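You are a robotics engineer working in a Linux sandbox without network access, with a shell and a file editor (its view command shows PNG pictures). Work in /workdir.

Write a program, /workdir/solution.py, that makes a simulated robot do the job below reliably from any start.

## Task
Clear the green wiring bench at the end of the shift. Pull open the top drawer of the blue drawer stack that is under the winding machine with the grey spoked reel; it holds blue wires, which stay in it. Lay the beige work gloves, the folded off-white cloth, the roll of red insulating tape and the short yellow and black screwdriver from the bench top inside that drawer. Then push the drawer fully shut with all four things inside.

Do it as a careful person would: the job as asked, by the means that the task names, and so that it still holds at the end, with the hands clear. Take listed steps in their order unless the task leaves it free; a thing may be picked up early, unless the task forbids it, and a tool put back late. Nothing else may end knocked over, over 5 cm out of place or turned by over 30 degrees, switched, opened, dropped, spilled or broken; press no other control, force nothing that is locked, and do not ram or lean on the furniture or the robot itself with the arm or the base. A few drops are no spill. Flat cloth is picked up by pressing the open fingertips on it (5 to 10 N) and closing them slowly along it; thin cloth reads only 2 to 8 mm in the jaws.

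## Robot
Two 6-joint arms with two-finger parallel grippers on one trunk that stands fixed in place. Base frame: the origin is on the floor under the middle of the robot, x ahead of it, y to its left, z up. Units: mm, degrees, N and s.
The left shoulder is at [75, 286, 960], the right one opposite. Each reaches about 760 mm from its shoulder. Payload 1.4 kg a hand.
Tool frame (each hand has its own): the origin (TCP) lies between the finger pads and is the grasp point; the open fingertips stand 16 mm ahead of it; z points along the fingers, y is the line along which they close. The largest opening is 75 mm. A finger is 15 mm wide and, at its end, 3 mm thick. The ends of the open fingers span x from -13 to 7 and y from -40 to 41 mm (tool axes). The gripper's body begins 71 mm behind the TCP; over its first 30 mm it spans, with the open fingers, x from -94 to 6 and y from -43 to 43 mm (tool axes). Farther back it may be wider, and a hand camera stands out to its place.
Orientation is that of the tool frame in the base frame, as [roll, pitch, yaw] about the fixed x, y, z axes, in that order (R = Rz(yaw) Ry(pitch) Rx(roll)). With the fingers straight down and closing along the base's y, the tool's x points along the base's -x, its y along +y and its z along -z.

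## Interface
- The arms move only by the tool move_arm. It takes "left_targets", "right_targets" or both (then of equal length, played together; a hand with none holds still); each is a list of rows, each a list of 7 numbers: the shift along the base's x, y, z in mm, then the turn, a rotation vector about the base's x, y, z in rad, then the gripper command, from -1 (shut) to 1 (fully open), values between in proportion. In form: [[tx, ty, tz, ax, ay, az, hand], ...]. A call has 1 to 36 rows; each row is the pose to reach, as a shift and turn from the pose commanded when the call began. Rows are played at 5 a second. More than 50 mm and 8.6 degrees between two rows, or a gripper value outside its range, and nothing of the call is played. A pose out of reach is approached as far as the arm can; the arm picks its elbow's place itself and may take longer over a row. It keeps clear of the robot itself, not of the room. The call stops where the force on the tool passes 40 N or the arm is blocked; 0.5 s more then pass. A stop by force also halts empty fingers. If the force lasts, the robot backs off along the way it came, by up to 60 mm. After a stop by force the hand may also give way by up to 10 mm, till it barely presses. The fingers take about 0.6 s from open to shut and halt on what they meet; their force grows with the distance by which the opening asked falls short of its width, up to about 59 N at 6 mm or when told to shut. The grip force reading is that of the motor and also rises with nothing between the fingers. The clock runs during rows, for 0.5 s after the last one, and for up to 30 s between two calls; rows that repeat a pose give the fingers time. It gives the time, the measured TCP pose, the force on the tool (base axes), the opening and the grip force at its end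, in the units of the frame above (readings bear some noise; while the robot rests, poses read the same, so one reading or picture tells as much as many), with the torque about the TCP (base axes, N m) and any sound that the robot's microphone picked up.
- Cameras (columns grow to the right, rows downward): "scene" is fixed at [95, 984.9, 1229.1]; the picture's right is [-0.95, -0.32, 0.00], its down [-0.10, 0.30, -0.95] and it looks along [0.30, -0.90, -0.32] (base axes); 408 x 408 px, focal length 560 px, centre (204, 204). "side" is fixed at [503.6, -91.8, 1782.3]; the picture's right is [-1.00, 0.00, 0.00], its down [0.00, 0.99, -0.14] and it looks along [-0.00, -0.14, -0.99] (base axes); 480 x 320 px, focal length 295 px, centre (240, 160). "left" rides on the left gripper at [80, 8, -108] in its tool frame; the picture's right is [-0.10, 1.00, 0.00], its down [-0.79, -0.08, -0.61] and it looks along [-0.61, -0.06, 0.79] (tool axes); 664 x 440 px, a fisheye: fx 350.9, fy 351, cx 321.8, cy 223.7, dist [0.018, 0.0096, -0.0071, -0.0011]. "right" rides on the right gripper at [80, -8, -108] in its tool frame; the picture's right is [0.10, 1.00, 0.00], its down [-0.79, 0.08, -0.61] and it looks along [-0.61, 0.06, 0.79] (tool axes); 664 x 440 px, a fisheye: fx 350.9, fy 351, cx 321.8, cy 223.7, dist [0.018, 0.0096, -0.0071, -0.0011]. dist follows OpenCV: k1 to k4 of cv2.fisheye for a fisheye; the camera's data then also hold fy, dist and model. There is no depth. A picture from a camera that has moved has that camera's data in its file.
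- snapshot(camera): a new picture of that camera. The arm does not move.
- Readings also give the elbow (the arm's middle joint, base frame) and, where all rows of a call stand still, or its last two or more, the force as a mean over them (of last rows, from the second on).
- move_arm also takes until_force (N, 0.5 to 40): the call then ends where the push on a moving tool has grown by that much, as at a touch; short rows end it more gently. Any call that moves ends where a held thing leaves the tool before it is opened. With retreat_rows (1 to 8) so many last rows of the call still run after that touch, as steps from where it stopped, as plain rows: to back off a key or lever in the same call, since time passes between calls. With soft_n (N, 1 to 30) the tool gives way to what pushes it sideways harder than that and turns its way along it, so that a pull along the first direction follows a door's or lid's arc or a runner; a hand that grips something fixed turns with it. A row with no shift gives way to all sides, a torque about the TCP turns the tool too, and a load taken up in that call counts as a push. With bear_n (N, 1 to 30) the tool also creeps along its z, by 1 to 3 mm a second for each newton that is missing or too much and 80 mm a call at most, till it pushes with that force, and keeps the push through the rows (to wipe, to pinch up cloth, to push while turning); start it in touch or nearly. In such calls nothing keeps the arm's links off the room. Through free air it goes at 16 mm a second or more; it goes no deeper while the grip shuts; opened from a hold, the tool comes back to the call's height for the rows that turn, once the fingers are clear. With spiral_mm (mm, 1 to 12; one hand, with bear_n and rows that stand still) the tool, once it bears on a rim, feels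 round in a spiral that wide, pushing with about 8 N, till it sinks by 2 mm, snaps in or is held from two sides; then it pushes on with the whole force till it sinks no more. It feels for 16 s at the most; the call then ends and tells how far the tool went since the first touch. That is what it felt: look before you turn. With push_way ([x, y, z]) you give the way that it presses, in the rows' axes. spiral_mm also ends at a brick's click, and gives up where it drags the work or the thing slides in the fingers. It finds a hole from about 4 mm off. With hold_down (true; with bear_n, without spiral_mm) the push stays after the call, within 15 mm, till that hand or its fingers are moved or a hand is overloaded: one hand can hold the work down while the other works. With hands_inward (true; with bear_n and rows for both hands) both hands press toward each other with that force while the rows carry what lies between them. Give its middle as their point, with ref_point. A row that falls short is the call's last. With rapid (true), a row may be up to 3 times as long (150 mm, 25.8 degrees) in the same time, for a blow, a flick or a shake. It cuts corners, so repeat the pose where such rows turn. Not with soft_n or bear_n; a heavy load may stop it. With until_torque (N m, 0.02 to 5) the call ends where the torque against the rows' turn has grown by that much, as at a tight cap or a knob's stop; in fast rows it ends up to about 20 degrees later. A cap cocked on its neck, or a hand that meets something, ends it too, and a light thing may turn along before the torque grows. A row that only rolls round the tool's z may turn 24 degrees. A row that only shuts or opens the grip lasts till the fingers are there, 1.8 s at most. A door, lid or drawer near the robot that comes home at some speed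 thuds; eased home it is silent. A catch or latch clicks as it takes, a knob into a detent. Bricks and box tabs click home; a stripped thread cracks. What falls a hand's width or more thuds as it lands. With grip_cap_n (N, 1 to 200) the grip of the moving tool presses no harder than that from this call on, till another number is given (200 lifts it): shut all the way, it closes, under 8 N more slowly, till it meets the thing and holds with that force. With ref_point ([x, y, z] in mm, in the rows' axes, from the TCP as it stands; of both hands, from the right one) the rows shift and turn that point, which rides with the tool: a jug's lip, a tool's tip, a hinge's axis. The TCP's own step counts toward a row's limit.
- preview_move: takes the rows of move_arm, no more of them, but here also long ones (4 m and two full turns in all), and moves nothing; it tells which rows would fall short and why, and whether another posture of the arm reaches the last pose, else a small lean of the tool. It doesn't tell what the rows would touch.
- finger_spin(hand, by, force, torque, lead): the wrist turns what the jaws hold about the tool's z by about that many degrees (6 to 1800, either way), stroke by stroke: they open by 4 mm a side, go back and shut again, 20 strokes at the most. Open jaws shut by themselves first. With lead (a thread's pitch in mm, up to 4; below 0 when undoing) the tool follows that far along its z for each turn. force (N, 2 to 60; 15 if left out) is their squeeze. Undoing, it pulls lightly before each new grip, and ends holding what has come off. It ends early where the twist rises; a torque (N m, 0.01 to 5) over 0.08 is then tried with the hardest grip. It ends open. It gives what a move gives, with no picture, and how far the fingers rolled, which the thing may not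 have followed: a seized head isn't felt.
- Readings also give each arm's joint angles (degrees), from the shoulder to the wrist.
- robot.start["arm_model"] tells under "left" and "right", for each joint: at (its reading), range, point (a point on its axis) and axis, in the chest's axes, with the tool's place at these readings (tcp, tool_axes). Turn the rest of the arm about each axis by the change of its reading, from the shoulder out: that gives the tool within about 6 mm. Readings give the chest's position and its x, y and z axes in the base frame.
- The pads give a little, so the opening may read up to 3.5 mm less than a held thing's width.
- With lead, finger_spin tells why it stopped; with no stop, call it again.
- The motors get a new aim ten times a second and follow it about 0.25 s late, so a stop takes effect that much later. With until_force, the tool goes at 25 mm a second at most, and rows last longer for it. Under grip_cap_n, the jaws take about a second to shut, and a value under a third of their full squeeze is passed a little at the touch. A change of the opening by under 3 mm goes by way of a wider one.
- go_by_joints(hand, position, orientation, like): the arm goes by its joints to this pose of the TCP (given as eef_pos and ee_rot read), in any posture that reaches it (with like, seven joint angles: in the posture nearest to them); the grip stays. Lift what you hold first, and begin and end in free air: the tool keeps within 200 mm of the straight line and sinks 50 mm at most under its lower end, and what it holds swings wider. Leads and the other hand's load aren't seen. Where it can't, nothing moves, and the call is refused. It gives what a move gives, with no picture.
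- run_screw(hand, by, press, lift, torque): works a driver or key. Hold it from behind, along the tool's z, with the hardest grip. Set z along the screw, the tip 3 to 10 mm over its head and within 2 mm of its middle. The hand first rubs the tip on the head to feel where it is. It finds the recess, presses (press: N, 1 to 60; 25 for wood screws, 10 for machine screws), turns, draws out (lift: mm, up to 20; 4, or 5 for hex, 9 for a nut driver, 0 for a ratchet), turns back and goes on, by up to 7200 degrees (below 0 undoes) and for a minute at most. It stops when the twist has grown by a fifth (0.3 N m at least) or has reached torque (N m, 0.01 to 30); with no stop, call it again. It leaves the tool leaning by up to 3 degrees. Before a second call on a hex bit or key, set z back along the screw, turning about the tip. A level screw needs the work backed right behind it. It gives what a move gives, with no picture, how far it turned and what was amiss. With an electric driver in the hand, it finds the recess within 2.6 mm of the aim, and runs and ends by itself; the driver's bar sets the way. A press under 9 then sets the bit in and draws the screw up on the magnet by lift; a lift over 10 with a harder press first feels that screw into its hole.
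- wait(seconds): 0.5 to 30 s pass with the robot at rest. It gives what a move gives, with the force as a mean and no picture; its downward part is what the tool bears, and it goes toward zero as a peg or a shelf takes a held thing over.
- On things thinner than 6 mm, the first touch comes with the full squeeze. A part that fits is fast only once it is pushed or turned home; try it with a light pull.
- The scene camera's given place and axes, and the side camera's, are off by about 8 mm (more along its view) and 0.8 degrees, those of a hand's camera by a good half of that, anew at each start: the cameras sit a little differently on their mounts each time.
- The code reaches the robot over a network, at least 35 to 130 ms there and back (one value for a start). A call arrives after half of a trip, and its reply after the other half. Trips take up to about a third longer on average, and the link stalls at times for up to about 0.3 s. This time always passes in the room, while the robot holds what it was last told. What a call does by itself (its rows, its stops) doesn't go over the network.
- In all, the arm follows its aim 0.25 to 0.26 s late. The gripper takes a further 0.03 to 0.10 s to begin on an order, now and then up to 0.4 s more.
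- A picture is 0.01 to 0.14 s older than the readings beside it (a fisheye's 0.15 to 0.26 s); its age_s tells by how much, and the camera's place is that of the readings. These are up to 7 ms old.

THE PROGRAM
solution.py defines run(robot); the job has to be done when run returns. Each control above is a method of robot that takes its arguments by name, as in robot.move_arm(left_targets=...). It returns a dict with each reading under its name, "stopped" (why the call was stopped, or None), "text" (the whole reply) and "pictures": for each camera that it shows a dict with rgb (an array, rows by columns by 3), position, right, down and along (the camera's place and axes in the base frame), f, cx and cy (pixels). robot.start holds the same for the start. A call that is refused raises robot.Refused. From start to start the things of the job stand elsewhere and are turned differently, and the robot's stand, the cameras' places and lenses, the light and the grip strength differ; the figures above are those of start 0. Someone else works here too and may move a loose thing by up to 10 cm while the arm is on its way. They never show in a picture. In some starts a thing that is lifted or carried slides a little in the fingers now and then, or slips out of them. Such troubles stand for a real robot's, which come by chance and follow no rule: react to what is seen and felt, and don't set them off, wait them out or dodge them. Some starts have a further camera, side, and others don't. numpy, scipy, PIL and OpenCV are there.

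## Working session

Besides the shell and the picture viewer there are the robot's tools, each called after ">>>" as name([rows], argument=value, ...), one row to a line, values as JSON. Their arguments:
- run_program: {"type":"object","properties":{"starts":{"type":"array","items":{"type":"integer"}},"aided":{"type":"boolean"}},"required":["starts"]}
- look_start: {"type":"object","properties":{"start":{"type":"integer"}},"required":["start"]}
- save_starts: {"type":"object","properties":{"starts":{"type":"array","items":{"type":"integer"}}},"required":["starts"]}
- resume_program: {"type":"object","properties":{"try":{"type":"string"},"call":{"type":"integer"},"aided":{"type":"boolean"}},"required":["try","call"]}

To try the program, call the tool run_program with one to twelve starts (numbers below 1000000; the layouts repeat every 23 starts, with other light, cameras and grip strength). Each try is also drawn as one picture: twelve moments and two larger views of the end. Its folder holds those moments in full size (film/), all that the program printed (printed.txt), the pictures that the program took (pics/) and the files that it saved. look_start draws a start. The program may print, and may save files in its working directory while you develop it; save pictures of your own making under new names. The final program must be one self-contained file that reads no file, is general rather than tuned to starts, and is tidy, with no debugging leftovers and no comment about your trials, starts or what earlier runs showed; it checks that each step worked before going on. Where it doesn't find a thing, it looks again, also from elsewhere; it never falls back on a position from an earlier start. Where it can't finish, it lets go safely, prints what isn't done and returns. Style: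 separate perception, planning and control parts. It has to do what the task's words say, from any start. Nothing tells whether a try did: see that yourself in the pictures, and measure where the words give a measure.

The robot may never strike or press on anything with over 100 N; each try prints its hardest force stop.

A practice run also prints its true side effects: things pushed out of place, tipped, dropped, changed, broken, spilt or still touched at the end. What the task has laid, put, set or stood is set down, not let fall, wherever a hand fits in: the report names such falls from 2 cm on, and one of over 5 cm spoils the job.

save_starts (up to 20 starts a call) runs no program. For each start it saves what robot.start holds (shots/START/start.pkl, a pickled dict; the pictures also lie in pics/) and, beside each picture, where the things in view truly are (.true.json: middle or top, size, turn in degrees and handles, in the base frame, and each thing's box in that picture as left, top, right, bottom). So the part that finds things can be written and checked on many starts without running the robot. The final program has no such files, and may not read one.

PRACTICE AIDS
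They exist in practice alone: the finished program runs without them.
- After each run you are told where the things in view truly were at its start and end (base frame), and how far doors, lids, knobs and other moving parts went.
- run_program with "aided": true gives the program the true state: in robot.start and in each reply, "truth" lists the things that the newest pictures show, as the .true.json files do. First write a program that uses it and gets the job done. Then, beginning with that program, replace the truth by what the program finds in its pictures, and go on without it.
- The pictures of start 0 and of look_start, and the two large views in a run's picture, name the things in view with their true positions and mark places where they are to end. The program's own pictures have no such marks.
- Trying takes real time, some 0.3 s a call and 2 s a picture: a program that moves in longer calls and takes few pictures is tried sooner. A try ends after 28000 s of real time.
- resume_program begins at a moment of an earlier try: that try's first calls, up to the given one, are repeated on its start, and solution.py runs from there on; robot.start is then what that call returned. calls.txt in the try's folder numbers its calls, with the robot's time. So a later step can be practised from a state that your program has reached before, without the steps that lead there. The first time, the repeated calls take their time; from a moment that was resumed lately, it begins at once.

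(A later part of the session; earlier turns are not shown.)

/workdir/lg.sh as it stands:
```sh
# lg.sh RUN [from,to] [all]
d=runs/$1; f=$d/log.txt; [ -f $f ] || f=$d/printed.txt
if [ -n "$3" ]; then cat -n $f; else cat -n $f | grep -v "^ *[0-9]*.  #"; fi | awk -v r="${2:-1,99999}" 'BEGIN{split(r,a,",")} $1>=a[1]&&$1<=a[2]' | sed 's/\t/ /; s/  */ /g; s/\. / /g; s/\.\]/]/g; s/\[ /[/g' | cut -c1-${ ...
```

>>> run_program(starts=[77,72,47,64,61,51,53,55,56,57,59,65], aided=true)

```text
start 77: the program ran to its end; ended at 60 s after 36 calls; force stops 0; side effects: none; picture: runs/015_start77/film.png
truly, at the start (base frame, mm): blue wire drawer middle [661.0, -322.0, 641.0], slid to 0.0 (shut 0.0, open 400.0); work gloves middle [379.0, -404.0, 813.0], turned 45.0 degrees; wiping cloth middle [424.0, -679.0, 803.0], its own corners [[424.0, -772.0, 801.0], [429.0, -768.0, 803.0], [425.0, -766.0, 804.0], [420.0, -766.0, 806.0]], 27% lying open; insulating tape middle [616.0, -257.0, 809.0], turned -109.0 degrees; stubby screwdriver middle [198.0, -567.0, 816.0], turned 22.0 degrees; lead coiler zero button middle [652.0, -383.0, 870.0], slid to -0.0 (shut 0.0, open 4.0)
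truly, at the end (base frame, mm): blue wire drawer middle [399.0, -59.0, 641.0], slid to 371.9 (shut 0.0, open 400.0); work gloves middle [379.0, -404.0, 813.0], turned 45.0 degrees; blue wire drawer top [430.0, -91.0, 605.0], turned -135.0 degrees; wiping cloth middle [424.0, -679.0, 803.0], its own corners [[424.0, -772.0, 801.0], [429.0, -768.0, 803.0], [425.0, -766.0, 804.0], [420.0, -766.0, 806.0]], 27% lying open; insulating tape middle [616.0, -257.0, 809.0], turned -109.0 degrees; stubby screwdriver middle [198.0, -567.0, 816.0], turned 22.0 degrees; terminal crimper power switch middle [210.0, -776.0, 1030.0], turned to 0.0 degrees (shut 0.0, open 90.0); terminal crimper crimp button middle [164.0, -829.0, 1035.0], slid to -0.0 (shut 0.0, open 4.0); terminal crimper ram middle [239.0, -847.0, 925.0], slid to -0.0 (shut 0.0, open 22.0)
truly, parts that move: blue wire drawer slides from 0 (shut) to 400 (open) mm: 0 at the start, 0 to 371.9 on the way, 371.9 at the end; lead coiler zero button slides from 0 (shut) to 4 (open) mm: -0 at the start, -0 to -0 on the way, -0 at the end; terminal crimper power switch turns from 0 (shut) to 90 (open) degrees: 0 at the start, 0 to 0 on the way, 0 at the end; terminal crimper crimp button slides from 0 (shut) to 4 (open) mm: -0 at the start, -0 to -0 on the way, -0 at the end; terminal crimper ram slides from 0 (shut) to 22 (open) mm: -0 at the start, -0 to -0 on the way, -0 at the end; gland drawer slides from 0 (shut) to 400 (open) mm: 0 at the start, 0 to 0 on the way, 0 at the end; bearing heater power switch turns from 0 (shut) to 90 (open) degrees: 0 at the start, 0 to 0 on the way, 0 at the end; bearing heater start button slides from 0 (shut) to 4 (open) mm: -0 at the start, -0 to -0 on the way, -0 at the end
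! #21 44s l n14 d=[-119.8 -104.5  215.6] p=[ 28.3 386.2 708.9] F=[ 0.7  0.  -2.9] o=74.8 g=0  left hand out of reach, approached as far as the arm can:row 1 (row 1: the arm would meet the robot's body; short by 
! #23 47s l n36 d=[ 163.6 -105.4  166.3] p=[ 28.4 386.  709. ] F=[-0.3  0.7 -1.8] o=74.8 g=0  left hand out of reach, approached as far as the arm can:row 1 (row 1: the arm would meet the robot's body; short by 
row 1 steps farther than a row can; nothing moved
! #24 48s l n6 d=[13.1 10.9 47. ] p=[ 28.4 386.  709. ] F=[-0.2 -0.4 -2.5] o=74.8 g=0  left hand out of reach, approached as far as the arm can:row 1 (row 1: the arm would meet the robot's body; short by 
! #25 50s l n14 d=[-119.9 -104.3  215.4] p=[ 28.5 385.9 709. ] F=[ 0.4 -0.1 -2.1] o=74.8 g=0  left hand out of reach, approached as far as the arm can:row 1 (row 1: the arm would meet the robot's body; short by 
! #27 53s l n36 d=[ 163.4 -105.3  166.2] p=[ 28.5 385.8 709.1] F=[-0.1 -0.5 -2.1] o=74.8 g=0  left hand out of reach, approached as far as the arm can:row 1 (row 1: the arm would meet the robot's body; short by 
row 1 steps farther than a row can; nothing moved
! #28 54s l n6 d=[13.1 11.  47. ] p=[ 28.5 385.8 709. ] F=[ 0.1 -0.1 -2.7] o=74.8 g=0  left hand out of reach, approached as far as the arm can:row 1 (row 1: the arm would meet the robot's body; short by 
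! #29 56s l n14 d=[-120.  -104.4  215.4] p=[ 28.5 385.8 709.1] F=[-0.8  0.2 -1.4] o=74.8 g=0  left hand out of reach, approached as far as the arm can:row 1 (row 1: the arm would meet the robot's body; short by 
! #31 60s l n36 d=[ 163.5 -105.4  166. ] p=[ 28.5 385.7 709.1] F=[-0.1  0.6 -2.6] o=74.8 g=0  left hand out of reach, approached as far as the arm can:row 1 (row 1: the arm would meet the robot's body; short by 
row 1 steps farther than a row can; nothing moved
! #32 60s l n6 d=[13.1 11.  47. ] p=[ 28.5 385.5 709.1] F=[ 0.1  0.1 -2.9] o=74.8 g=0  left hand out of reach, approached as far as the arm can:row 1 (row 1: the arm would meet the robot's body; short by 
Not done: the drawer is not open, and nothing is laid in it
clock 60.4 calls 32

start 72: the program ran to its end; ended at 401 s after 191 calls; force stops 0; side effects: none; picture: runs/015_start72/film.png
truly, at the start (base frame, mm): blue wire drawer middle [661.0, -252.0, 641.0], slid to 0.0 (shut 0.0, open 400.0); work gloves middle [380.0, -334.0, 813.0], turned 45.0 degrees; wiping cloth middle [424.0, -609.0, 803.0], its own corners [[424.0, -702.0, 801.0], [429.0, -698.0, 803.0], [425.0, -695.0, 804.0], [420.0, -696.0, 806.0]], 27% lying open; insulating tape middle [624.0, -151.0, 809.0], turned 13.0 degrees; stubby screwdriver middle [284.0, -525.0, 816.0], turned 2.0 degrees; lead coiler zero button middle [652.0, -313.0, 870.0], slid to -0.0 (shut 0.0, open 4.0); terminal crimper power switch middle [210.0, -705.0, 1030.0], turned to 0.0 degrees (shut 0.0, open 90.0); terminal crimper crimp button middle [164.0, -758.0, 1035.0], slid to -0.0 (shut 0.0, open 4.0)
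truly, at the end (base frame, mm): blue wire drawer middle [661.0, -252.0, 641.0], slid to 0.0 (shut 0.0, open 400.0); work gloves middle [719.0, -275.0, 618.0], turned 43.0 degrees; wiping cloth middle [760.0, -250.0, 640.0], its own corners [[680.0, -247.0, 632.0], [699.0, -251.0, 632.0], [695.0, -250.0, 633.0], [694.0, -259.0, 632.0]], 23% lying open; insulating tape middle [678.0, -392.0, 641.0], turned -64.0 degrees; stubby screwdriver middle [575.0, -383.0, 619.0], turned -76.0 degrees; terminal crimper power switch middle [210.0, -705.0, 1030.0], turned to 0.0 degrees (shut 0.0, open 90.0); terminal crimper crimp button middle [164.0, -758.0, 1035.0], slid to -0.0 (shut 0.0, open 4.0); terminal crimper ram middle [239.0, -776.0, 925.0], slid to -0.0 (shut 0.0, open 22.0)
truly, parts that move: blue wire drawer slides from 0 (shut) to 400 (open) mm: 0 at the start, 0 to 372.1 on the way, 0 at the end; lead coiler zero button slides from 0 (shut) to 4 (open) mm: -0 at the start, -0 to -0 on the way, -0 at the end; terminal crimper power switch turns from 0 (shut) to 90 (open) degrees: 0 at the start, 0 to 0 on the way, 0 at the end; terminal crimper crimp button slides from 0 (shut) to 4 (open) mm: -0 at the start, -0 to -0 on the way, -0 at the end; terminal crimper ram slides from 0 (shut) to 22 (open) mm: -0 at the start, -0 to -0 on the way, -0 at the end; gland drawer slides from 0 (shut) to 400 (open) mm: 0 at the start, 0 to 0 on the way, 0 at the end; bearing heater start button slides from 0 (shut) to 4 (open) mm: -0 at the start, -0 to -0 on the way, -0 at the end; bearing heater power switch turns from 0 (shut) to 90 (open) degrees: 0 at the start, 0 to 0 on the way, 0 at the end
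! #12 32s l n2 d=[-5.2 19.1  5.7] p=[ 39.4 373.5 705.7] F=[-3.2 -5.4 -5.5] o=11.9 g=29  left hand out of reach, approached as far as the arm can:row 1 (row 1: the arm would meet the robot's body; short by 
! #13 33s l n3 d=[0. 0. 0.] p=[ 38.6 372.9 705.9] F=[-0.6  0.6  0.3] o=35.8 g=0  left hand out of reach, approached as far as the arm can:row 1 (row 1: the arm can't take that pose from this posture
! #14 34s l n4 d=[14.5 17.9 53.2] p=[ 37.1 387.  713.2] F=[-0.8 -3.5 -4.5] o=35.8 g=0  left hand out of reach, approached as far as the arm can:row 1 (row 1: the arm would meet the robot's body; short by 
the gloves slipped from the fingers
the screwdriver is not where it was
The bench is cleared and the drawer is shut.
clock 400.6 calls 191

start 47: the program ran to its end; ended at 347 s after 207 calls; force stops 0; side effects: none; picture: runs/015_start47/film.png
truly, at the start (base frame, mm): blue wire drawer middle [768.0, -216.0, 641.0], slid to 0.0 (shut 0.0, open 400.0); work gloves middle [486.0, -298.0, 813.0], turned 45.0 degrees; wiping cloth middle [530.0, -573.0, 803.0], its own corners [[530.0, -666.0, 801.0], [535.0, -662.0, 803.0], [532.0, -660.0, 804.0], [526.0, -660.0, 806.0]], 27% lying open; insulating tape middle [750.0, -129.0, 809.0], turned -122.0 degrees; stubby screwdriver middle [366.0, -508.0, 816.0], turned -67.0 degrees; terminal crimper power switch middle [316.0, -670.0, 1030.0], turned to 0.0 degrees (shut 0.0, open 90.0); terminal crimper crimp button middle [270.0, -723.0, 1035.0], slid to -0.0 (shut 0.0, open 4.0)
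truly, at the end (base frame, mm): blue wire drawer middle [768.0, -216.0, 641.0], slid to 0.0 (shut 0.0, open 400.0); work gloves middle [863.0, -254.0, 618.0], turned 41.0 degrees; wiping cloth middle [850.0, -242.0, 640.0], its own corners [[814.0, -173.0, 631.0], [812.0, -187.0, 632.0], [811.0, -196.0, 632.0], [803.0, -194.0, 632.0]], 20% lying open; insulating tape middle [747.0, -325.0, 641.0], turned -167.0 degrees; terminal crimper power switch middle [316.0, -670.0, 1030.0], turned to 0.0 degrees (shut 0.0, open 90.0); terminal crimper crimp button middle [270.0, -723.0, 1035.0], slid to -0.0 (shut 0.0, open 4.0); terminal crimper ram middle [345.0, -741.0, 925.0], slid to -0.0 (shut 0.0, open 22.0); motor wire middle [-23.0, -823.0, 807.0], turned -135.0 degrees; motor wire middle [-1.0, -844.0, 807.0], turned -132.0 degrees; motor wire middle [19.0, -864.0, 807.0], turned -137.0 degrees; wire tray middle [7.0, -856.0, 807.0], turned -135.0 degrees; motor wire middle [40.0, -888.0, 807.0], turned -138.0 degrees
truly, parts that move: blue wire drawer slides from 0 (shut) to 400 (open) mm: 0 at the start, 0 to 383.4 on the way, 0 at the end; terminal crimper power switch turns from 0 (shut) to 90 (open) degrees: 0 at the start, 0 to 0 on the way, 0 at the end; terminal crimper crimp button slides from 0 (shut) to 4 (open) mm: -0 at the start, -0 to -0 on the way, -0 at the end; terminal crimper ram slides from 0 (shut) to 22 (open) mm: -0 at the start, -0 to -0 on the way, -0 at the end; lead coiler zero button slides from 0 (shut) to 4 (open) mm: -0 at the start, -0 to -0 on the way, -0 at the end; gland drawer slides from 0 (shut) to 400 (open) mm: 0 at the start, 0 to 0 on the way, 0 at the end; bearing heater power switch turns from 0 (shut) to 90 (open) degrees: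 0 at the start, 0 to 0 on the way, 0 at the end; lead coiler crank turns from 0 (shut) to 360 (open) degrees: 0 at the start, 0 to 0 on the way, 0 at the end
The bench is cleared and the drawer is shut.
clock 347.2 calls 207

start 64: the program ran to its end; ended at 463 s after 241 calls; force stops 0; side effects: none; picture: runs/015_start64/film.png
truly, at the start (base frame, mm): blue wire drawer middle [745.0, 190.0, 641.0], slid to 0.0 (shut 0.0, open 400.0); work gloves middle [604.0, -67.0, 813.0], turned 90.0 degrees; wiping cloth middle [830.0, -230.0, 803.0], its own corners [[896.0, -296.0, 801.0], [897.0, -290.0, 803.0], [893.0, -290.0, 804.0], [889.0, -294.0, 806.0]], 27% lying open; insulating tape middle [626.0, 182.0, 809.0], turned -154.0 degrees; stubby screwdriver middle [587.0, -339.0, 816.0], turned 180.0 degrees
truly, at the end (base frame, mm): blue wire drawer middle [745.0, 190.0, 641.0], slid to -0.0 (shut 0.0, open 400.0); work gloves middle [780.0, 238.0, 636.0], turned 85.0 degrees; wiping cloth middle [734.0, 185.0, 651.0], its own corners [[757.0, 230.0, 657.0], [759.0, 230.0, 662.0], [783.0, 229.0, 663.0], [791.0, 230.0, 672.0]], 18% lying open; insulating tape middle [736.0, 43.0, 618.0], turned 153.0 degrees; stubby screwdriver middle [665.0, 179.0, 623.0], turned -92.0 degrees
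truly, parts that move: blue wire drawer slides from 0 (shut) to 400 (open) mm: 0 at the start, 0 to 274.5 on the way, -0 at the end; lead coiler zero button slides from 0 (shut) to 4 (open) mm: -0 at the start, -0 to -0 on the way, -0 at the end; gland drawer slides from 0 (shut) to 400 (open) mm: 0 at the start, 0 to 0 on the way, 0 at the end; bearing heater power switch turns from 0 (shut) to 90 (open) degrees: 0 at the start, 0 to 0 on the way, 0 at the end; solder drawer slides from 0 (shut) to 400 (open) mm: 0 at the start, 0 to 0 on the way, 0 at the end; lead coiler crank turns from 0 (shut) to 360 (open) degrees: 0 at the start, 0 to 0 on the way, 0 at the end; terminal crimper power switch turns from 0 (shut) to 90 (open) degrees: 0 at the start, 0 to 0 on the way, 0 at the end; terminal crimper crimp button slides from 0 (shut) to 4 (open) mm: -0 at the start, -0 to -0 on the way, -0 at the end
The bench is cleared and the drawer is shut.
clock 462.9 calls 241

start 61: the program ran to its end; ended at 433 s after 228 calls; force stops 0; side effects: none; picture: runs/015_start61/film.png
truly, at the start (base frame, mm): blue wire drawer middle [746.0, 190.0, 641.0], slid to 0.0 (shut 0.0, open 400.0); work gloves middle [604.0, -67.0, 813.0], turned 90.0 degrees; wiping cloth middle [830.0, -230.0, 803.0], its own corners [[896.0, -296.0, 801.0], [897.0, -290.0, 803.0], [893.0, -291.0, 804.0], [889.0, -295.0, 806.0]], 27% lying open; insulating tape middle [642.0, 267.0, 809.0], turned -34.0 degrees; stubby screwdriver middle [655.0, -292.0, 816.0], turned -128.0 degrees
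truly, at the end (base frame, mm): blue wire drawer middle [746.0, 190.0, 641.0], slid to 0.0 (shut 0.0, open 400.0); work gloves middle [761.0, 239.0, 635.0], turned 82.0 degrees; wiping cloth middle [686.0, 192.0, 645.0], its own corners [[712.0, 242.0, 681.0], [701.0, 259.0, 649.0], [670.0, 252.0, 636.0], [651.0, 247.0, 638.0]], 15% lying open; insulating tape middle [669.0, 47.0, 619.0], turned -144.0 degrees; stubby screwdriver middle [725.0, 164.0, 652.0], turned -97.0 degrees
truly, parts that move: blue wire drawer slides from 0 (shut) to 400 (open) mm: 0 at the start, 0 to 267.2 on the way, 0 at the end; lead coiler zero button slides from 0 (shut) to 4 (open) mm: -0 at the start, -0 to -0 on the way, -0 at the end; gland drawer slides from 0 (shut) to 400 (open) mm: 0 at the start, 0 to 0 on the way, 0 at the end; bearing heater power switch turns from 0 (shut) to 90 (open) degrees: 0 at the start, 0 to 0 on the way, 0 at the end; solder drawer slides from 0 (shut) to 400 (open) mm: 0 at the start, 0 to 0 on the way, 0 at the end; lead coiler crank turns from 0 (shut) to 360 (open) degrees: 0 at the start, 0 to 0 on the way, 0 at the end; terminal crimper power switch turns from 0 (shut) to 90 (open) degrees: 0 at the start, 0 to 0 on the way, 0 at the end; terminal crimper crimp button slides from 0 (shut) to 4 (open) mm: -0 at the start, -0 to -0 on the way, -0 at the end
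the cloth is out of reach
the tape did not get down into the drawer
! #213 407s l n2 d=[-0. -3.  0.] p=[  0.4  -9.5 696.1] F=[-0.4  8.1  5.9] o=10.6 g=28  heard:thud
The bench is cleared and the drawer is shut.
clock 433.3 calls 228

start 51: the program ran to its end; ended at 364 s after 209 calls; force stops 0; side effects: line gloves was dropped, not set down; work gloves was let fall 5 cm into its place; picture: runs/015_start51/film.png
truly, at the start (base frame, mm): blue wire drawer middle [732.0, -181.0, 641.0], slid to 0.0 (shut 0.0, open 400.0); work gloves middle [450.0, -263.0, 813.0], turned 45.0 degrees; wiping cloth middle [495.0, -538.0, 803.0], its own corners [[494.0, -631.0, 801.0], [499.0, -627.0, 803.0], [496.0, -625.0, 804.0], [491.0, -625.0, 806.0]], 27% lying open; insulating tape middle [701.0, -139.0, 809.0], turned 28.0 degrees; stubby screwdriver middle [258.0, -449.0, 816.0], turned -147.0 degrees; lead coiler zero button middle [723.0, -242.0, 870.0], slid to -0.0 (shut 0.0, open 4.0); terminal crimper power switch middle [281.0, -634.0, 1030.0], turned to 0.0 degrees (shut 0.0, open 90.0)
truly, at the end (base frame, mm): blue wire drawer middle [731.0, -180.0, 641.0], slid to 1.4 (shut 0.0, open 400.0); work gloves middle [812.0, -198.0, 618.0], turned 32.0 degrees; wiping cloth middle [795.0, -214.0, 639.0], its own corners [[788.0, -127.0, 632.0], [783.0, -141.0, 632.0], [777.0, -137.0, 633.0], [772.0, -140.0, 632.0]], 24% lying open; insulating tape middle [693.0, -291.0, 631.0], turned -22.0 degrees; stubby screwdriver middle [614.0, -239.0, 627.0], turned 166.0 degrees; terminal crimper power switch middle [281.0, -634.0, 1030.0], turned to 0.0 degrees (shut 0.0, open 90.0); terminal crimper crimp button middle [235.0,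 -687.0, 1035.0], slid to -0.0 (shut 0.0, open 4.0); terminal crimper ram middle [310.0, -706.0, 925.0], slid to -0.0 (shut 0.0, open 22.0); motor wire middle [-59.0, -788.0, 807.0], turned -135.0 degrees; motor wire middle [-37.0, -808.0, 807.0], turned -132.0 degrees; motor wire middle [-16.0, -828.0, 807.0], turned -137.0 degrees; wire tray middle [-28.0, -820.0, 807.0], turned -135.0 degrees; motor wire middle [5.0, -853.0, 807.0], turned -138.0 degrees
truly, parts that move: blue wire drawer slides from 0 (shut) to 400 (open) mm: 0 at the start, 0 to 373.5 on the way, 1.4 at the end; lead coiler zero button slides from 0 (shut) to 4 (open) mm: -0 at the start, -0 to -0 on the way, -0 at the end; terminal crimper power switch turns from 0 (shut) to 90 (open) degrees: 0 at the start, 0 to 0 on the way, 0 at the end; terminal crimper ram slides from 0 (shut) to 22 (open) mm: -0 at the start, -0 to -0 on the way, -0 at the end; gland drawer slides from 0 (shut) to 400 (open) mm: 0 at the start, 0 to 0 on the way, 0 at the end; bearing heater power switch turns from 0 (shut) to 90 (open) degrees: 0 at the start, 0 to 0 on the way, 0 at the end; bearing heater start button slides from 0 (shut) to 4 (open) mm: -0 at the start, -0 to -0 on the way, -0 at the end; lead coiler crank turns from 0 (shut) to 360 (open) degrees: 0 at the start, 0 to 0 on the way, 0 at the end
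The bench is cleared and the drawer is shut.
clock 363.9 calls 209

start 53: the program ran to its end; ended at 346 s after 212 calls; force stops 0; side effects: none; picture: runs/015_start53/film.png
truly, at the start (base frame, mm): blue wire drawer middle [732.0, -181.0, 641.0], slid to 0.0 (shut 0.0, open 400.0); work gloves middle [450.0, -263.0, 813.0], turned 45.0 degrees; wiping cloth middle [495.0, -538.0, 803.0], its own corners [[494.0, -631.0, 801.0], [499.0, -627.0, 803.0], [496.0, -625.0, 804.0], [491.0, -625.0, 806.0]], 27% lying open; insulating tape middle [655.0, -76.0, 809.0], turned -163.0 degrees; stubby screwdriver middle [224.0, -477.0, 816.0], turned 138.0 degrees; terminal crimper power switch middle [281.0, -634.0, 1030.0], turned to 0.0 degrees (shut 0.0, open 90.0)
truly, at the end (base frame, mm): blue wire drawer middle [732.0, -181.0, 641.0], slid to 0.3 (shut 0.0, open 400.0); work gloves middle [856.0, -243.0, 632.0], turned 39.0 degrees; wiping cloth middle [811.0, -187.0, 632.0], its own corners [[789.0, -149.0, 606.0], [792.0, -161.0, 606.0], [781.0, -153.0, 606.0], [771.0, -164.0, 606.0]], 21% lying open; insulating tape middle [704.0, -287.0, 628.0], turned 138.0 degrees; stubby screwdriver middle [632.0, -188.0, 626.0], turned -38.0 degrees; terminal crimper power switch middle [281.0, -634.0, 1030.0], turned to 0.0 degrees (shut 0.0, open 90.0); terminal crimper crimp button middle [235.0, -687.0, 1035.0], slid to -0.0 (shut 0.0, open 4.0); terminal crimper ram middle [310.0, -706.0, 925.0], slid to -0.0 (shut 0.0, open 22.0); motor wire middle [-59.0, -788.0, 807.0], turned -135.0 degrees; motor wire middle [-37.0, -808.0, 807.0], turned -132.0 degrees; motor wire middle [-16.0, -828.0, 807.0], turned -137.0 degrees;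 wire tray middle [-28.0, -820.0, 807.0], turned -135.0 degrees; motor wire middle [5.0, -853.0, 807.0], turned -138.0 degrees
truly, parts that move: blue wire drawer slides from 0 (shut) to 400 (open) mm: 0 at the start, 0 to 377.8 on the way, 0.3 at the end; terminal crimper power switch turns from 0 (shut) to 90 (open) degrees: 0 at the start, 0 to 0 on the way, 0 at the end; terminal crimper ram slides from 0 (shut) to 22 (open) mm: -0 at the start, -0 to -0 on the way, -0 at the end; lead coiler zero button slides from 0 (shut) to 4 (open) mm: -0 at the start, -0 to -0 on the way, -0 at the end; gland drawer slides from 0 (shut) to 400 (open) mm: 0 at the start, 0 to 0 on the way, 0 at the end; bearing heater power switch turns from 0 (shut) to 90 (open) degrees: 0 at the start, 0 to 0 on the way, 0 at the end; solder drawer slides from 0 (shut) to 400 (open) mm: 0 at the start, 0 to 0 on the way, 0 at the end; terminal crimper crimp button slides from 0 (shut) to 4 (open) mm: -0 at the start, -0 to -0 on the way, -0 at the end
! #205 334s l n2 d=[-0. -3.  0.] p=[ 36.5 -13.1 696.4] F=[-2.3 11.2  7. ] o=10.9 g=28  heard:thud
The bench is cleared and the drawer is shut.
clock 346.1 calls 212

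start 55: the program ran to its end; ended at 425 s after 259 calls; force stops 0; side effects: line gloves was dropped, not set down; work gloves was let fall 15 cm into its place; picture: runs/015_start55/film.png
truly, at the start (base frame, mm): blue wire drawer middle [803.0, -181.0, 641.0], slid to 0.0 (shut 0.0, open 400.0); work gloves middle [521.0, -263.0, 813.0], turned 45.0 degrees; wiping cloth middle [566.0, -538.0, 803.0], its own corners [[565.0, -631.0, 801.0], [570.0, -627.0, 803.0], [567.0, -625.0, 804.0], [562.0, -625.0, 806.0]], 27% lying open; insulating tape middle [751.0, -69.0, 809.0], turned 11.0 degrees; stubby screwdriver middle [349.0, -424.0, 816.0], turned -178.0 degrees; terminal crimper power switch middle [351.0, -634.0, 1030.0], turned to 0.0 degrees (shut 0.0, open 90.0); terminal crimper crimp button middle [305.0, -687.0, 1035.0], slid to -0.0 (shut 0.0, open 4.0)
truly, at the end (base frame, mm): blue wire drawer middle [803.0, -181.0, 641.0], slid to 0.0 (shut 0.0, open 400.0); work gloves middle [830.0, -117.0, 623.0], turned 47.0 degrees; wiping cloth middle [825.0, -198.0, 647.0], its own corners [[791.0, -145.0, 638.0], [797.0, -175.0, 644.0], [803.0, -181.0, 638.0], [804.0, -208.0, 637.0]], 20% lying open; insulating tape middle [775.0, -310.0, 614.0], turned -36.0 degrees; stubby screwdriver middle [890.0, -240.0, 621.0], turned 49.0 degrees; terminal crimper crimp button middle [305.0, -687.0, 1035.0], slid to -0.0 (shut 0.0, open 4.0); terminal crimper power switch middle [351.0, -634.0, 1030.0], turned to 0.0 degrees (shut 0.0, open 90.0); terminal crimper ram middle [380.0, -706.0, 925.0], slid to -0.0 (shut 0.0, open 22.0); motor wire middle [12.0, -788.0, 807.0], turned -135.0 degrees; motor wire middle [34.0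, -808.0, 807.0], turned -132.0 degrees; motor wire middle [54.0, -828.0, 807.0], turned -137.0 degrees; wire tray middle [42.0, -820.0, 807.0], turned -135.0 degrees; motor wire middle [75.0, -853.0, 807.0], turned -138.0 degrees
truly, parts that move: blue wire drawer slides from 0 (shut) to 400 (open) mm: 0 at the start, 0 to 374.3 on the way, 0 at the end; terminal crimper power switch turns from 0 (shut) to 90 (open) degrees: 0 at the start, 0 to 0 on the way, 0 at the end; terminal crimper crimp button slides from 0 (shut) to 4 (open) mm: -0 at the start, -0 to -0 on the way, -0 at the end; terminal crimper ram slides from 0 (shut) to 22 (open) mm: -0 at the start, -0 to -0 on the way, -0 at the end; lead coiler zero button slides from 0 (shut) to 4 (open) mm: -0 at the start, -0 to -0 on the way, -0 at the end; gland drawer slides from 0 (shut) to 400 (open) mm: 0 at the start, 0 to 0 on the way, 0 at the end; bearing heater power switch turns from 0 (shut) to 90 (open) degrees: 0 at the start, 0 to 0 on the way, 0 at the end; lead coiler crank turns from 0 (shut) to 360 (open) degrees: 0 at the start, 0 to 0 on the way, 0 at the end
! #47 94s l n2 d=[  0.   -1.8 -29.1] p=[ 71.2  28.9 899.2] F=[ 0.6 -0.4  0.6] o=25.9 g=55 stopped in row 2 (left hand): the arm was blocked; the commanded pose is now the measured 
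the left arm was stopped: stopped in row 2 (left hand): the arm was blocked; the commanded pose is now the measured one
! #162 274s r n25 d=[377.5 321.4   1.8] p=[-324.7 -105.8  892.5] F=[-1.   2.4 -1.1] o=5.2 g=0 stopped in row 10 (right hand): the held thing left the tool; the commanded pose is now th
the screwdriver slipped from the fingers
! #187 313s r n13 d=[258.2 206.9  15.2] p=[-111.8  -28.6  887.9] F=[10.4 -4.   0.6] o=10.7 g=0 stopped in row 10 (right hand): the held thing left the tool; the commanded pose is now th
the screwdriver slipped from the fingers
The bench is cleared and the drawer is shut.
clock 425.2 calls 259

start 56: the program ran to its end; ended at 549 s after 321 calls; force stops 3, the hardest at 41 N; side effects: none; picture: runs/015_start56/film.png
truly, at the start (base frame, mm): blue wire drawer middle [732.0, -181.0, 641.0], slid to 0.0 (shut 0.0, open 400.0); work gloves middle [450.0, -263.0, 813.0], turned 45.0 degrees; wiping cloth middle [495.0, -538.0, 803.0], its own corners [[494.0, -631.0, 801.0], [499.0, -627.0, 803.0], [496.0, -625.0, 804.0], [491.0, -625.0, 806.0]], 27% lying open; insulating tape middle [667.0, -180.0, 809.0], turned -129.0 degrees; stubby screwdriver middle [295.0, -413.0, 816.0], turned 88.0 degrees; terminal crimper power switch middle [281.0, -634.0, 1030.0], turned to 0.0 degrees (shut 0.0, open 90.0); terminal crimper ram middle [310.0, -706.0, 925.0], slid to -0.0 (shut 0.0, open 22.0)
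truly, at the end (base frame, mm): blue wire drawer middle [731.0, -180.0, 641.0], slid to 1.1 (shut 0.0, open 400.0); work gloves middle [876.0, -228.0, 627.0], turned 31.0 degrees; wiping cloth middle [780.0, -195.0, 610.0], its own corners [[753.0, -107.0, 606.0], [752.0, -108.0, 606.0], [742.0, -116.0, 606.0], [752.0, -180.0, 606.0]], 27% lying open; insulating tape middle [731.0, -338.0, 614.0], turned -152.0 degrees; stubby screwdriver middle [674.0, -257.0, 621.0], turned 139.0 degrees; terminal crimper power switch middle [281.0, -634.0, 1030.0], turned to 0.0 degrees (shut 0.0, open 90.0); terminal crimper crimp button middle [235.0, -687.0, 1035.0], slid to -0.0 (shut 0.0, open 4.0); terminal crimper ram middle [310.0, -706.0, 925.0], slid to -0.0 (shut 0.0, open 22.0); motor wire middle [-59.0, -788.0, 807.0], turned -135.0 degrees; motor wire middle [-37.0, -808.0, 807.0], turned -132.0 degrees; motor wire middle [-16.0, -828.0, 807.0], turned -137.0 degrees; wire tray middle [-28.0, -820.0, 807.0], turned -135.0 degrees; motor wire middle [5.0, -853.0, 807.0], turned -138.0 degrees
truly, parts that move: blue wire drawer slides from 0 (shut) to 400 (open) mm: 0 at the start, 0 to 375.1 on the way, 1.1 at the end; terminal crimper power switch turns from 0 (shut) to 90 (open) degrees: 0 at the start, 0 to 0 on the way, 0 at the end; terminal crimper ram slides from 0 (shut) to 22 (open) mm: -0 at the start, -0 to -0 on the way, -0 at the end; lead coiler zero button slides from 0 (shut) to 4 (open) mm: -0 at the start, -0 to -0 on the way, -0 at the end; gland drawer slides from 0 (shut) to 400 (open) mm: 0 at the start, 0 to 0 on the way, 0 at the end; bearing heater power switch turns from 0 (shut) to 90 (open) degrees: 0 at the start, 0 to 0 on the way,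 0 at the end; bearing heater start button slides from 0 (shut) to 4 (open) mm: -0 at the start, -0 to -0 on the way, -0 at the end; lead coiler crank turns from 0 (shut) to 360 (open) degrees: 0 at the start, 0 to 0 on the way, 0 at the end
! #55 109s l n5 d=[ 5.8 49.4 -4. ] p=[-268.6   25.9  842.2] F=[-0.3 -3.5 -3.7] o=53.8 g=0  left hand out of reach, approached as far as the arm can:row 2 (row 2: joint 4 at its end (1 is at the shoulder); sho
! #56 112s l n16 d=[135.9 103.5 226.3] p=[-268.2   13.1  853.1] F=[-0.3  1.   1.2] o=53.8 g=0 stopped in row 3 (left hand): the force on the tool passed its limit at 40 N (the readings
the left arm was stopped: stopped in row 3 (left hand): the force on the tool passed its limit at 40 N (the readings are from after the stop); the commanded pose is now the measured one
! #58 115s l n5 d=[ 6.3 49.2 -3.1] p=[-265.3   34.7  843.3] F=[-1.  -3.8 -4.6] o=67.9 g=0  left hand out of reach, approached as far as the arm can:row 3 (row 3: joint 4 at its end (1 is at the shoulder); sho
the gloves have moved
the gloves have moved
! #87 170s l n5 d=[0. 0. 0.] p=[-278.2    7.8  843.9] F=[ 7.8 29.9 20.2] o=68.6 g=0 stopped in row 1 (left hand): the force on the tool passed its limit at 41 N (the readings
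the left arm was stopped: stopped in row 1 (left hand): the force on the tool passed its limit at 41 N (the readings are from after the stop); the commanded pose is now the measured one
the gloves had to be drawn to the edge
the gloves have moved
the gloves have moved
the gloves have moved
The bench is cleared and the drawer is shut.
clock 549.3 calls 321

start 57: the program ran to its end; ended at 355 s after 203 calls; force stops 0; side effects: none; picture: runs/015_start57/film.png
truly, at the start (base frame, mm): blue wire drawer middle [803.0, -181.0, 641.0], slid to 0.0 (shut 0.0, open 400.0); work gloves middle [521.0, -263.0, 813.0], turned 45.0 degrees; wiping cloth middle [566.0, -538.0, 803.0], its own corners [[565.0, -631.0, 801.0], [570.0, -627.0, 803.0], [567.0, -625.0, 804.0], [562.0, -625.0, 806.0]], 27% lying open; insulating tape middle [737.0, -51.0, 809.0], turned -92.0 degrees; stubby screwdriver middle [458.0, -471.0, 816.0], turned -48.0 degrees
truly, at the end (base frame, mm): blue wire drawer middle [803.0, -181.0, 641.0], slid to 0.3 (shut 0.0, open 400.0); work gloves middle [930.0, -247.0, 632.0], turned 35.0 degrees; wiping cloth middle [838.0, -213.0, 628.0], its own corners [[843.0, -187.0, 607.0], [835.0, -190.0, 611.0], [841.0, -198.0, 606.0], [844.0, -220.0, 607.0]], 18% lying open; insulating tape middle [761.0, -291.0, 614.0], turned -136.0 degrees; stubby screwdriver middle [673.0, -154.0, 627.0], turned 107.0 degrees; terminal crimper crimp button middle [305.0, -687.0, 1035.0], slid to -0.0 (shut 0.0, open 4.0); terminal crimper power switch middle [351.0, -634.0, 1030.0], turned to 0.0 degrees (shut 0.0, open 90.0); terminal crimper ram middle [380.0, -706.0, 925.0], slid to -0.0 (shut 0.0, open 22.0); motor wire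 middle [12.0, -788.0, 807.0], turned -135.0 degrees; motor wire middle [34.0, -808.0, 807.0], turned -132.0 degrees; motor wire middle [54.0, -828.0, 807.0], turned -137.0 degrees; wire tray middle [42.0, -820.0, 807.0], turned -135.0 degrees; motor wire middle [75.0, -853.0, 807.0], turned -138.0 degrees
truly, parts that move: blue wire drawer slides from 0 (shut) to 400 (open) mm: 0 at the start, 0 to 381.6 on the way, 0.3 at the end; terminal crimper ram slides from 0 (shut) to 22 (open) mm: -0 at the start, -0 to -0 on the way, -0 at the end; lead coiler zero button slides from 0 (shut) to 4 (open) mm: -0 at the start, -0 to -0 on the way, -0 at the end; gland drawer slides from 0 (shut) to 400 (open) mm: 0 at the start, 0 to 0 on the way, 0 at the end; solder drawer slides from 0 (shut) to 400 (open) mm: 0 at the start, 0 to 0 on the way, 0 at the end; lead coiler crank turns from 0 (shut) to 360 (open) degrees: 0 at the start, 0 to 0 on the way, 0 at the end; terminal crimper power switch turns from 0 (shut) to 90 (open) degrees: 0 at the start, 0 to 0 on the way, 0 at the end; terminal crimper crimp button slides from 0 (shut) to 4 (open) mm: -0 at the start, -0 to -0 on the way, -0 at the end
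! #196 341s l n2 d=[ 0. -3.  0.] p=[  1.4  -3.9 705.2] F=[-5.5 16.4  8.8] o=11.5 g=27  heard:thud
The bench is cleared and the drawer is shut.
clock 355.0 calls 203

start 59: the program ran to its end; ended at 327 s after 190 calls; force stops 0; side effects: none; picture: runs/015_start59/film.png
truly, at the start (base frame, mm): blue wire drawer middle [732.0, -181.0, 641.0], slid to 0.0 (shut 0.0, open 400.0); work gloves middle [450.0, -263.0, 813.0], turned 45.0 degrees; wiping cloth middle [495.0, -538.0, 803.0], its own corners [[494.0, -631.0, 801.0], [499.0, -627.0, 803.0], [496.0, -625.0, 804.0], [491.0, -625.0, 806.0]], 27% lying open; insulating tape middle [648.0, -111.0, 809.0], turned 105.0 degrees; stubby screwdriver middle [353.0, -480.0, 816.0], turned 98.0 degrees; terminal crimper power switch middle [281.0, -634.0, 1030.0], turned to 0.0 degrees (shut 0.0, open 90.0)
truly, at the end (base frame, mm): blue wire drawer middle [732.0, -180.0, 641.0], slid to 0.7 (shut 0.0, open 400.0); work gloves middle [868.0, -250.0, 632.0], turned 37.0 degrees; wiping cloth middle [807.0, -185.0, 632.0], its own corners [[768.0, -220.0, 606.0], [855.0, -186.0, 633.0], [781.0, -251.0, 638.0], [794.0, -180.0, 610.0]], 25% lying open; insulating tape middle [708.0, -294.0, 627.0], turned 59.0 degrees; stubby screwdriver middle [624.0, -198.0, 626.0], turned -44.0 degrees; terminal crimper power switch middle [281.0, -634.0, 1030.0], turned to 0.0 degrees (shut 0.0, open 90.0); terminal crimper crimp button middle [235.0, -687.0, 1035.0], slid to -0.0 (shut 0.0, open 4.0); terminal crimper ram middle [310.0, -706.0, 925.0], slid to -0.0 (shut 0.0, open 22.0); motor wire middle [-59.0, -788.0, 807.0], turned -135.0 degrees; motor wire middle [-37.0, -808.0,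 807.0], turned -132.0 degrees; motor wire middle [-16.0, -828.0, 807.0], turned -137.0 degrees; wire tray middle [-28.0, -820.0, 807.0], turned -135.0 degrees; motor wire middle [5.0, -853.0, 807.0], turned -138.0 degrees
truly, parts that move: blue wire drawer slides from 0 (shut) to 400 (open) mm: 0 at the start, 0 to 384.3 on the way, 0.7 at the end; terminal crimper power switch turns from 0 (shut) to 90 (open) degrees: 0 at the start, 0 to 0 on the way, 0 at the end; terminal crimper ram slides from 0 (shut) to 22 (open) mm: -0 at the start, -0 to -0 on the way, -0 at the end; lead coiler zero button slides from 0 (shut) to 4 (open) mm: -0 at the start, -0 to -0 on the way, -0 at the end; gland drawer slides from 0 (shut) to 400 (open) mm: 0 at the start, 0 to 0 on the way, 0 at the end; bearing heater power switch turns from 0 (shut) to 90 (open) degrees: 0 at the start, 0 to 0 on the way, 0 at the end; bearing heater start button slides from 0 (shut) to 4 (open) mm: -0 at the start, -0 to -0 on the way, -0 at the end; lead coiler crank turns from 0 (shut) to 360 (open) degrees: 0 at the start, 0 to 0 on the way, 0 at the end
! #182 314s l n2 d=[-0. -3.  0.] p=[ 42.5  -0.3 708.9] F=[-4.2 14.4  9.3] o=10.6 g=29  heard:thud
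The bench is cleared and the drawer is shut.
clock 327.4 calls 190

start 65: the program ran to its end; ended at 380 s after 227 calls; force stops 1, the hardest at 40 N; side effects: none; picture: runs/015_start65/film.png
truly, at the start (base frame, mm): blue wire drawer middle [768.0, -145.0, 641.0], slid to 0.0 (shut 0.0, open 400.0); work gloves middle [486.0, -228.0, 813.0], turned 45.0 degrees; wiping cloth middle [530.0, -503.0, 803.0], its own corners [[530.0, -595.0, 801.0], [535.0, -592.0, 803.0], [531.0, -589.0, 804.0], [526.0, -590.0, 806.0]], 27% lying open; insulating tape middle [697.0, 12.0, 809.0], turned -28.0 degrees; stubby screwdriver middle [311.0, -424.0, 816.0], turned 71.0 degrees; terminal crimper power switch middle [316.0, -599.0, 1030.0], turned to 0.0 degrees (shut 0.0, open 90.0)
truly, at the end (base frame, mm): blue wire drawer middle [767.0, -145.0, 641.0], slid to 0.2 (shut 0.0, open 400.0); work gloves middle [894.0, -203.0, 632.0], turned 34.0 degrees; wiping cloth middle [803.0, -175.0, 631.0], its own corners [[767.0, -173.0, 606.0], [776.0, -181.0, 606.0], [790.0, -173.0, 608.0], [787.0, -184.0, 606.0]], 20% lying open; insulating tape middle [730.0, -261.0, 614.0], turned -80.0 degrees; stubby screwdriver middle [718.0, -110.0, 623.0], turned -122.0 degrees; terminal crimper crimp button middle [270.0, -652.0, 1035.0], slid to -0.0 (shut 0.0, open 4.0); terminal crimper power switch middle [316.0, -599.0, 1030.0], turned to 0.0 degrees (shut 0.0, open 90.0); terminal crimper ram middle [345.0, -670.0, 925.0], slid to -0.0 (shut 0.0, open 22.0); motor wire middle [-24.0, -752.0, 807.0], turned -135.0 degrees; motor wire middle [-1.0, -773.0, 807.0], turned -132.0 degrees; motor wire middle [19.0, -793.0, 807.0], turned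 -137.0 degrees; wire tray middle [7.0, -785.0, 807.0], turned -135.0 degrees; motor wire middle [40.0, -817.0, 807.0], turned -138.0 degrees
truly, parts that move: blue wire drawer slides from 0 (shut) to 400 (open) mm: 0 at the start, 0 to 376.7 on the way, 0.2 at the end; terminal crimper power switch turns from 0 (shut) to 90 (open) degrees: 0 at the start, 0 to 0 on the way, 0 at the end; terminal crimper crimp button slides from 0 (shut) to 4 (open) mm: -0 at the start, -0 to -0 on the way, -0 at the end; terminal crimper ram slides from 0 (shut) to 22 (open) mm: -0 at the start, -0 to -0 on the way, -0 at the end; lead coiler zero button slides from 0 (shut) to 4 (open) mm: -0 at the start, -0 to -0 on the way, -0 at the end; gland drawer slides from 0 (shut) to 400 (open) mm: 0 at the start, 0 to 0 on the way, 0 at the end; bearing heater power switch turns from 0 (shut) to 90 (open) degrees: 0 at the start, 0 to 0 on the way, 0 at the end; lead coiler crank turns from 0 (shut) to 360 (open) degrees: 0 at the start, 0 to 0 on the way, 0 at the end
! #202 344s l n2 d=[-0. -3.  0.] p=[ -1.3  -8.4 698.8] F=[-2.1  9.1  4.6] o=11.5 g=28  heard:thud
! #207 349s l n3 d=[0. 0. 0.] p=[ -1.1 -11.8 696.7] F=[2.3 4.7 3.4] o=46.8 g=0 stopped in row 1 (left hand): the force on the tool passed its limit at 40 N (the readings
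the left arm was stopped: stopped in row 1 (left hand): the force on the tool passed its limit at 40 N (the readings are from after the stop); the commanded pose is now the measured one
The bench is cleared and the drawer is shut.
clock 380.2 calls 227
```

```bash
cd /workdir; sh lg.sh 015_start77 14,32 all 330; echo; sh lg.sh 014_start54 16,24 all 330; grep -h "row 1" runs/015_start77/calls.txt | head -3 | cut -c1-400
```

```text
 14 grip handle 11.9
 15 #11 31s l n28 d=[0 380 0] p=[25.2 358.3 706.3] F=[-1.9 -5.9 -10.1] o=11.9 g=31 
 16 ! #12 32s l n2 d=[-0.4 19.4 6.4] p=[25 368.2 706.4] F=[-1 -4.8 -8.7] o=11.6 g=31 left hand out of reach, approached as far as the arm can:row 1 (row 1: the arm would meet the robot's body; short by 
 17 #13 33s l n3 d=[0 0 0] p=[24.4 379.4 706.2] F=[-0.5 -2.6 -5.3] o=35.7 g=0 
 18 ! #14 34s l n4 d=[15 11.6 54.8] p=[24.5 379.7 708.1] F=[-1 -2.4 -2.6] o=35.7 g=0 left hand out of reach, approached as far as the arm can:row 1 (row 1: the arm would meet the robot's body; short by 
 19 look 2 #15 l at [35 382 706] fits [81 100] d [-0.1 -1.6 -0.1] [0.5 0.5 12.1] sum [3.5 0.3 1.1] [10.8 2.8 -1.6] drawn 368.4 371.9
 20 -- search_drawer wires #15
 21 ! #16 36s l n12 d=[-116 -97.3 216.3] p=[24.5 379.7 708.2] F=[-0.1 -2.5 -4 ] o=35.7 g=0 left hand out of reach, approached as far as the arm can:row 1 (row 1: the arm would meet the robot's body; short by 
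 22 #17 37s l n2 d=[0 0 0] p=[24.4 384.5 707.3] F=[-0.7 -1.3 -3 ] o=74.8 g=0 
 23 look 3 #18 l at [24 386 706] fits [49 83] d [3.7 0.6 0.8] [-0.2 1.2 -1.5] sum [3.7 0.6 0.8] [-0.2 1.2 -1.5] drawn 367.3 371.9
 24 in drawer wires 0 None
 25 ! #19 41s l n36 d=[158.3 -100.3 172.1] p=[28.3 386.3 708.8] F=[0.1 0.4 -2.1] o=74.8 g=0 left hand out of reach, approached as far as the arm can:row 3 (row 3: the arm would meet the robot's body; short by 
 26 row 1 steps farther than a row can; nothing moved
 27 ! #20 42s l n6 d=[13.1 10.9 47 ] p=[28.3 386.3 708.8] F=[-0.3 0.7 -2.9] o=74.8 g=0 left hand out of reach, approached as far as the arm can:row 1 (row 1: the arm would meet the robot's body; short by 
 28 -- open_drawer #20
 29 -- search_drawer wires #20
 30 ! #21 44s l n14 d=[-119.8 -104.5 215.6] p=[28.3 386.2 708.9] F=[0.7 0 -2.9] o=74.8 g=0 left hand out of reach, approached as far as the arm can:row 1 (row 1: the arm would meet the robot's body; short by 
 31 look 4 #22 l at [37 387 708] fits [44 107] d [3.6 0.7 2.1] [8.6 0.8 -1.1] sum [3.6 0.7 2.1] [8.6 0.8 -1.1] drawn 367.0 371.9
 32 in drawer wires 0 None

 16 #12 30s l n28 d=[0 380 0] p=[36.5 360.1 702.6] F=[-1.1 -6.2 -6 ] o=11.9 g=32 
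 17 ! #13 31s l n2 d=[-4.9 19.3 4.3] p=[36.3 368.2 702.8] F=[-0.3 -5.7 -8.1] o=11.9 g=32 left hand out of reach, approached as far as the arm can:row 2 (row 2: the arm would meet the robot's body; short by 
 18 #14 33s l n3 d=[0 0 0] p=[31.1 380.1 703.1] F=[-1.1 -2.4 -4.4] o=35.8 g=1 
 19 ! #15 34s l n4 d=[15 15.4 53.9] p=[31.7 382.2 707.5] F=[-2.6 -0.8 -1.4] o=35.8 g=1 left hand out of reach, approached as far as the arm can:row 1 (row 1: the arm would meet the robot's body; short by 
 20 look 2 #16 l at [32 382 709] fits [10 223] d [-0.5 -1.8 1.1] [-2.8 -1 9.6] sum [2.8 0.2 3.1] [0.6 -0.4 1.7] drawn 365.5 367.6
 21 -- search_drawer wires #16
 22 #17 38s l n12 d=[174.5 -106.3 159.5] p=[202.1 281.6 869.6] F=[-8.8 3.9 1.3] o=35.8 g=0 
 23 #18 40s l n2 d=[0 0 0] p=[202.2 281.7 869.8] F=[-4.6 2.1 0.8] o=74.9 g=0 
 24 look 3 #19 l at [203 281 867] fits [111 56] d [1.8 1.6 1.4] [1.2 -0.9 -3 ] sum [1.8 1.6 1.4] [1.2 -0.9 -3 ] drawn 366.4 367.8
```

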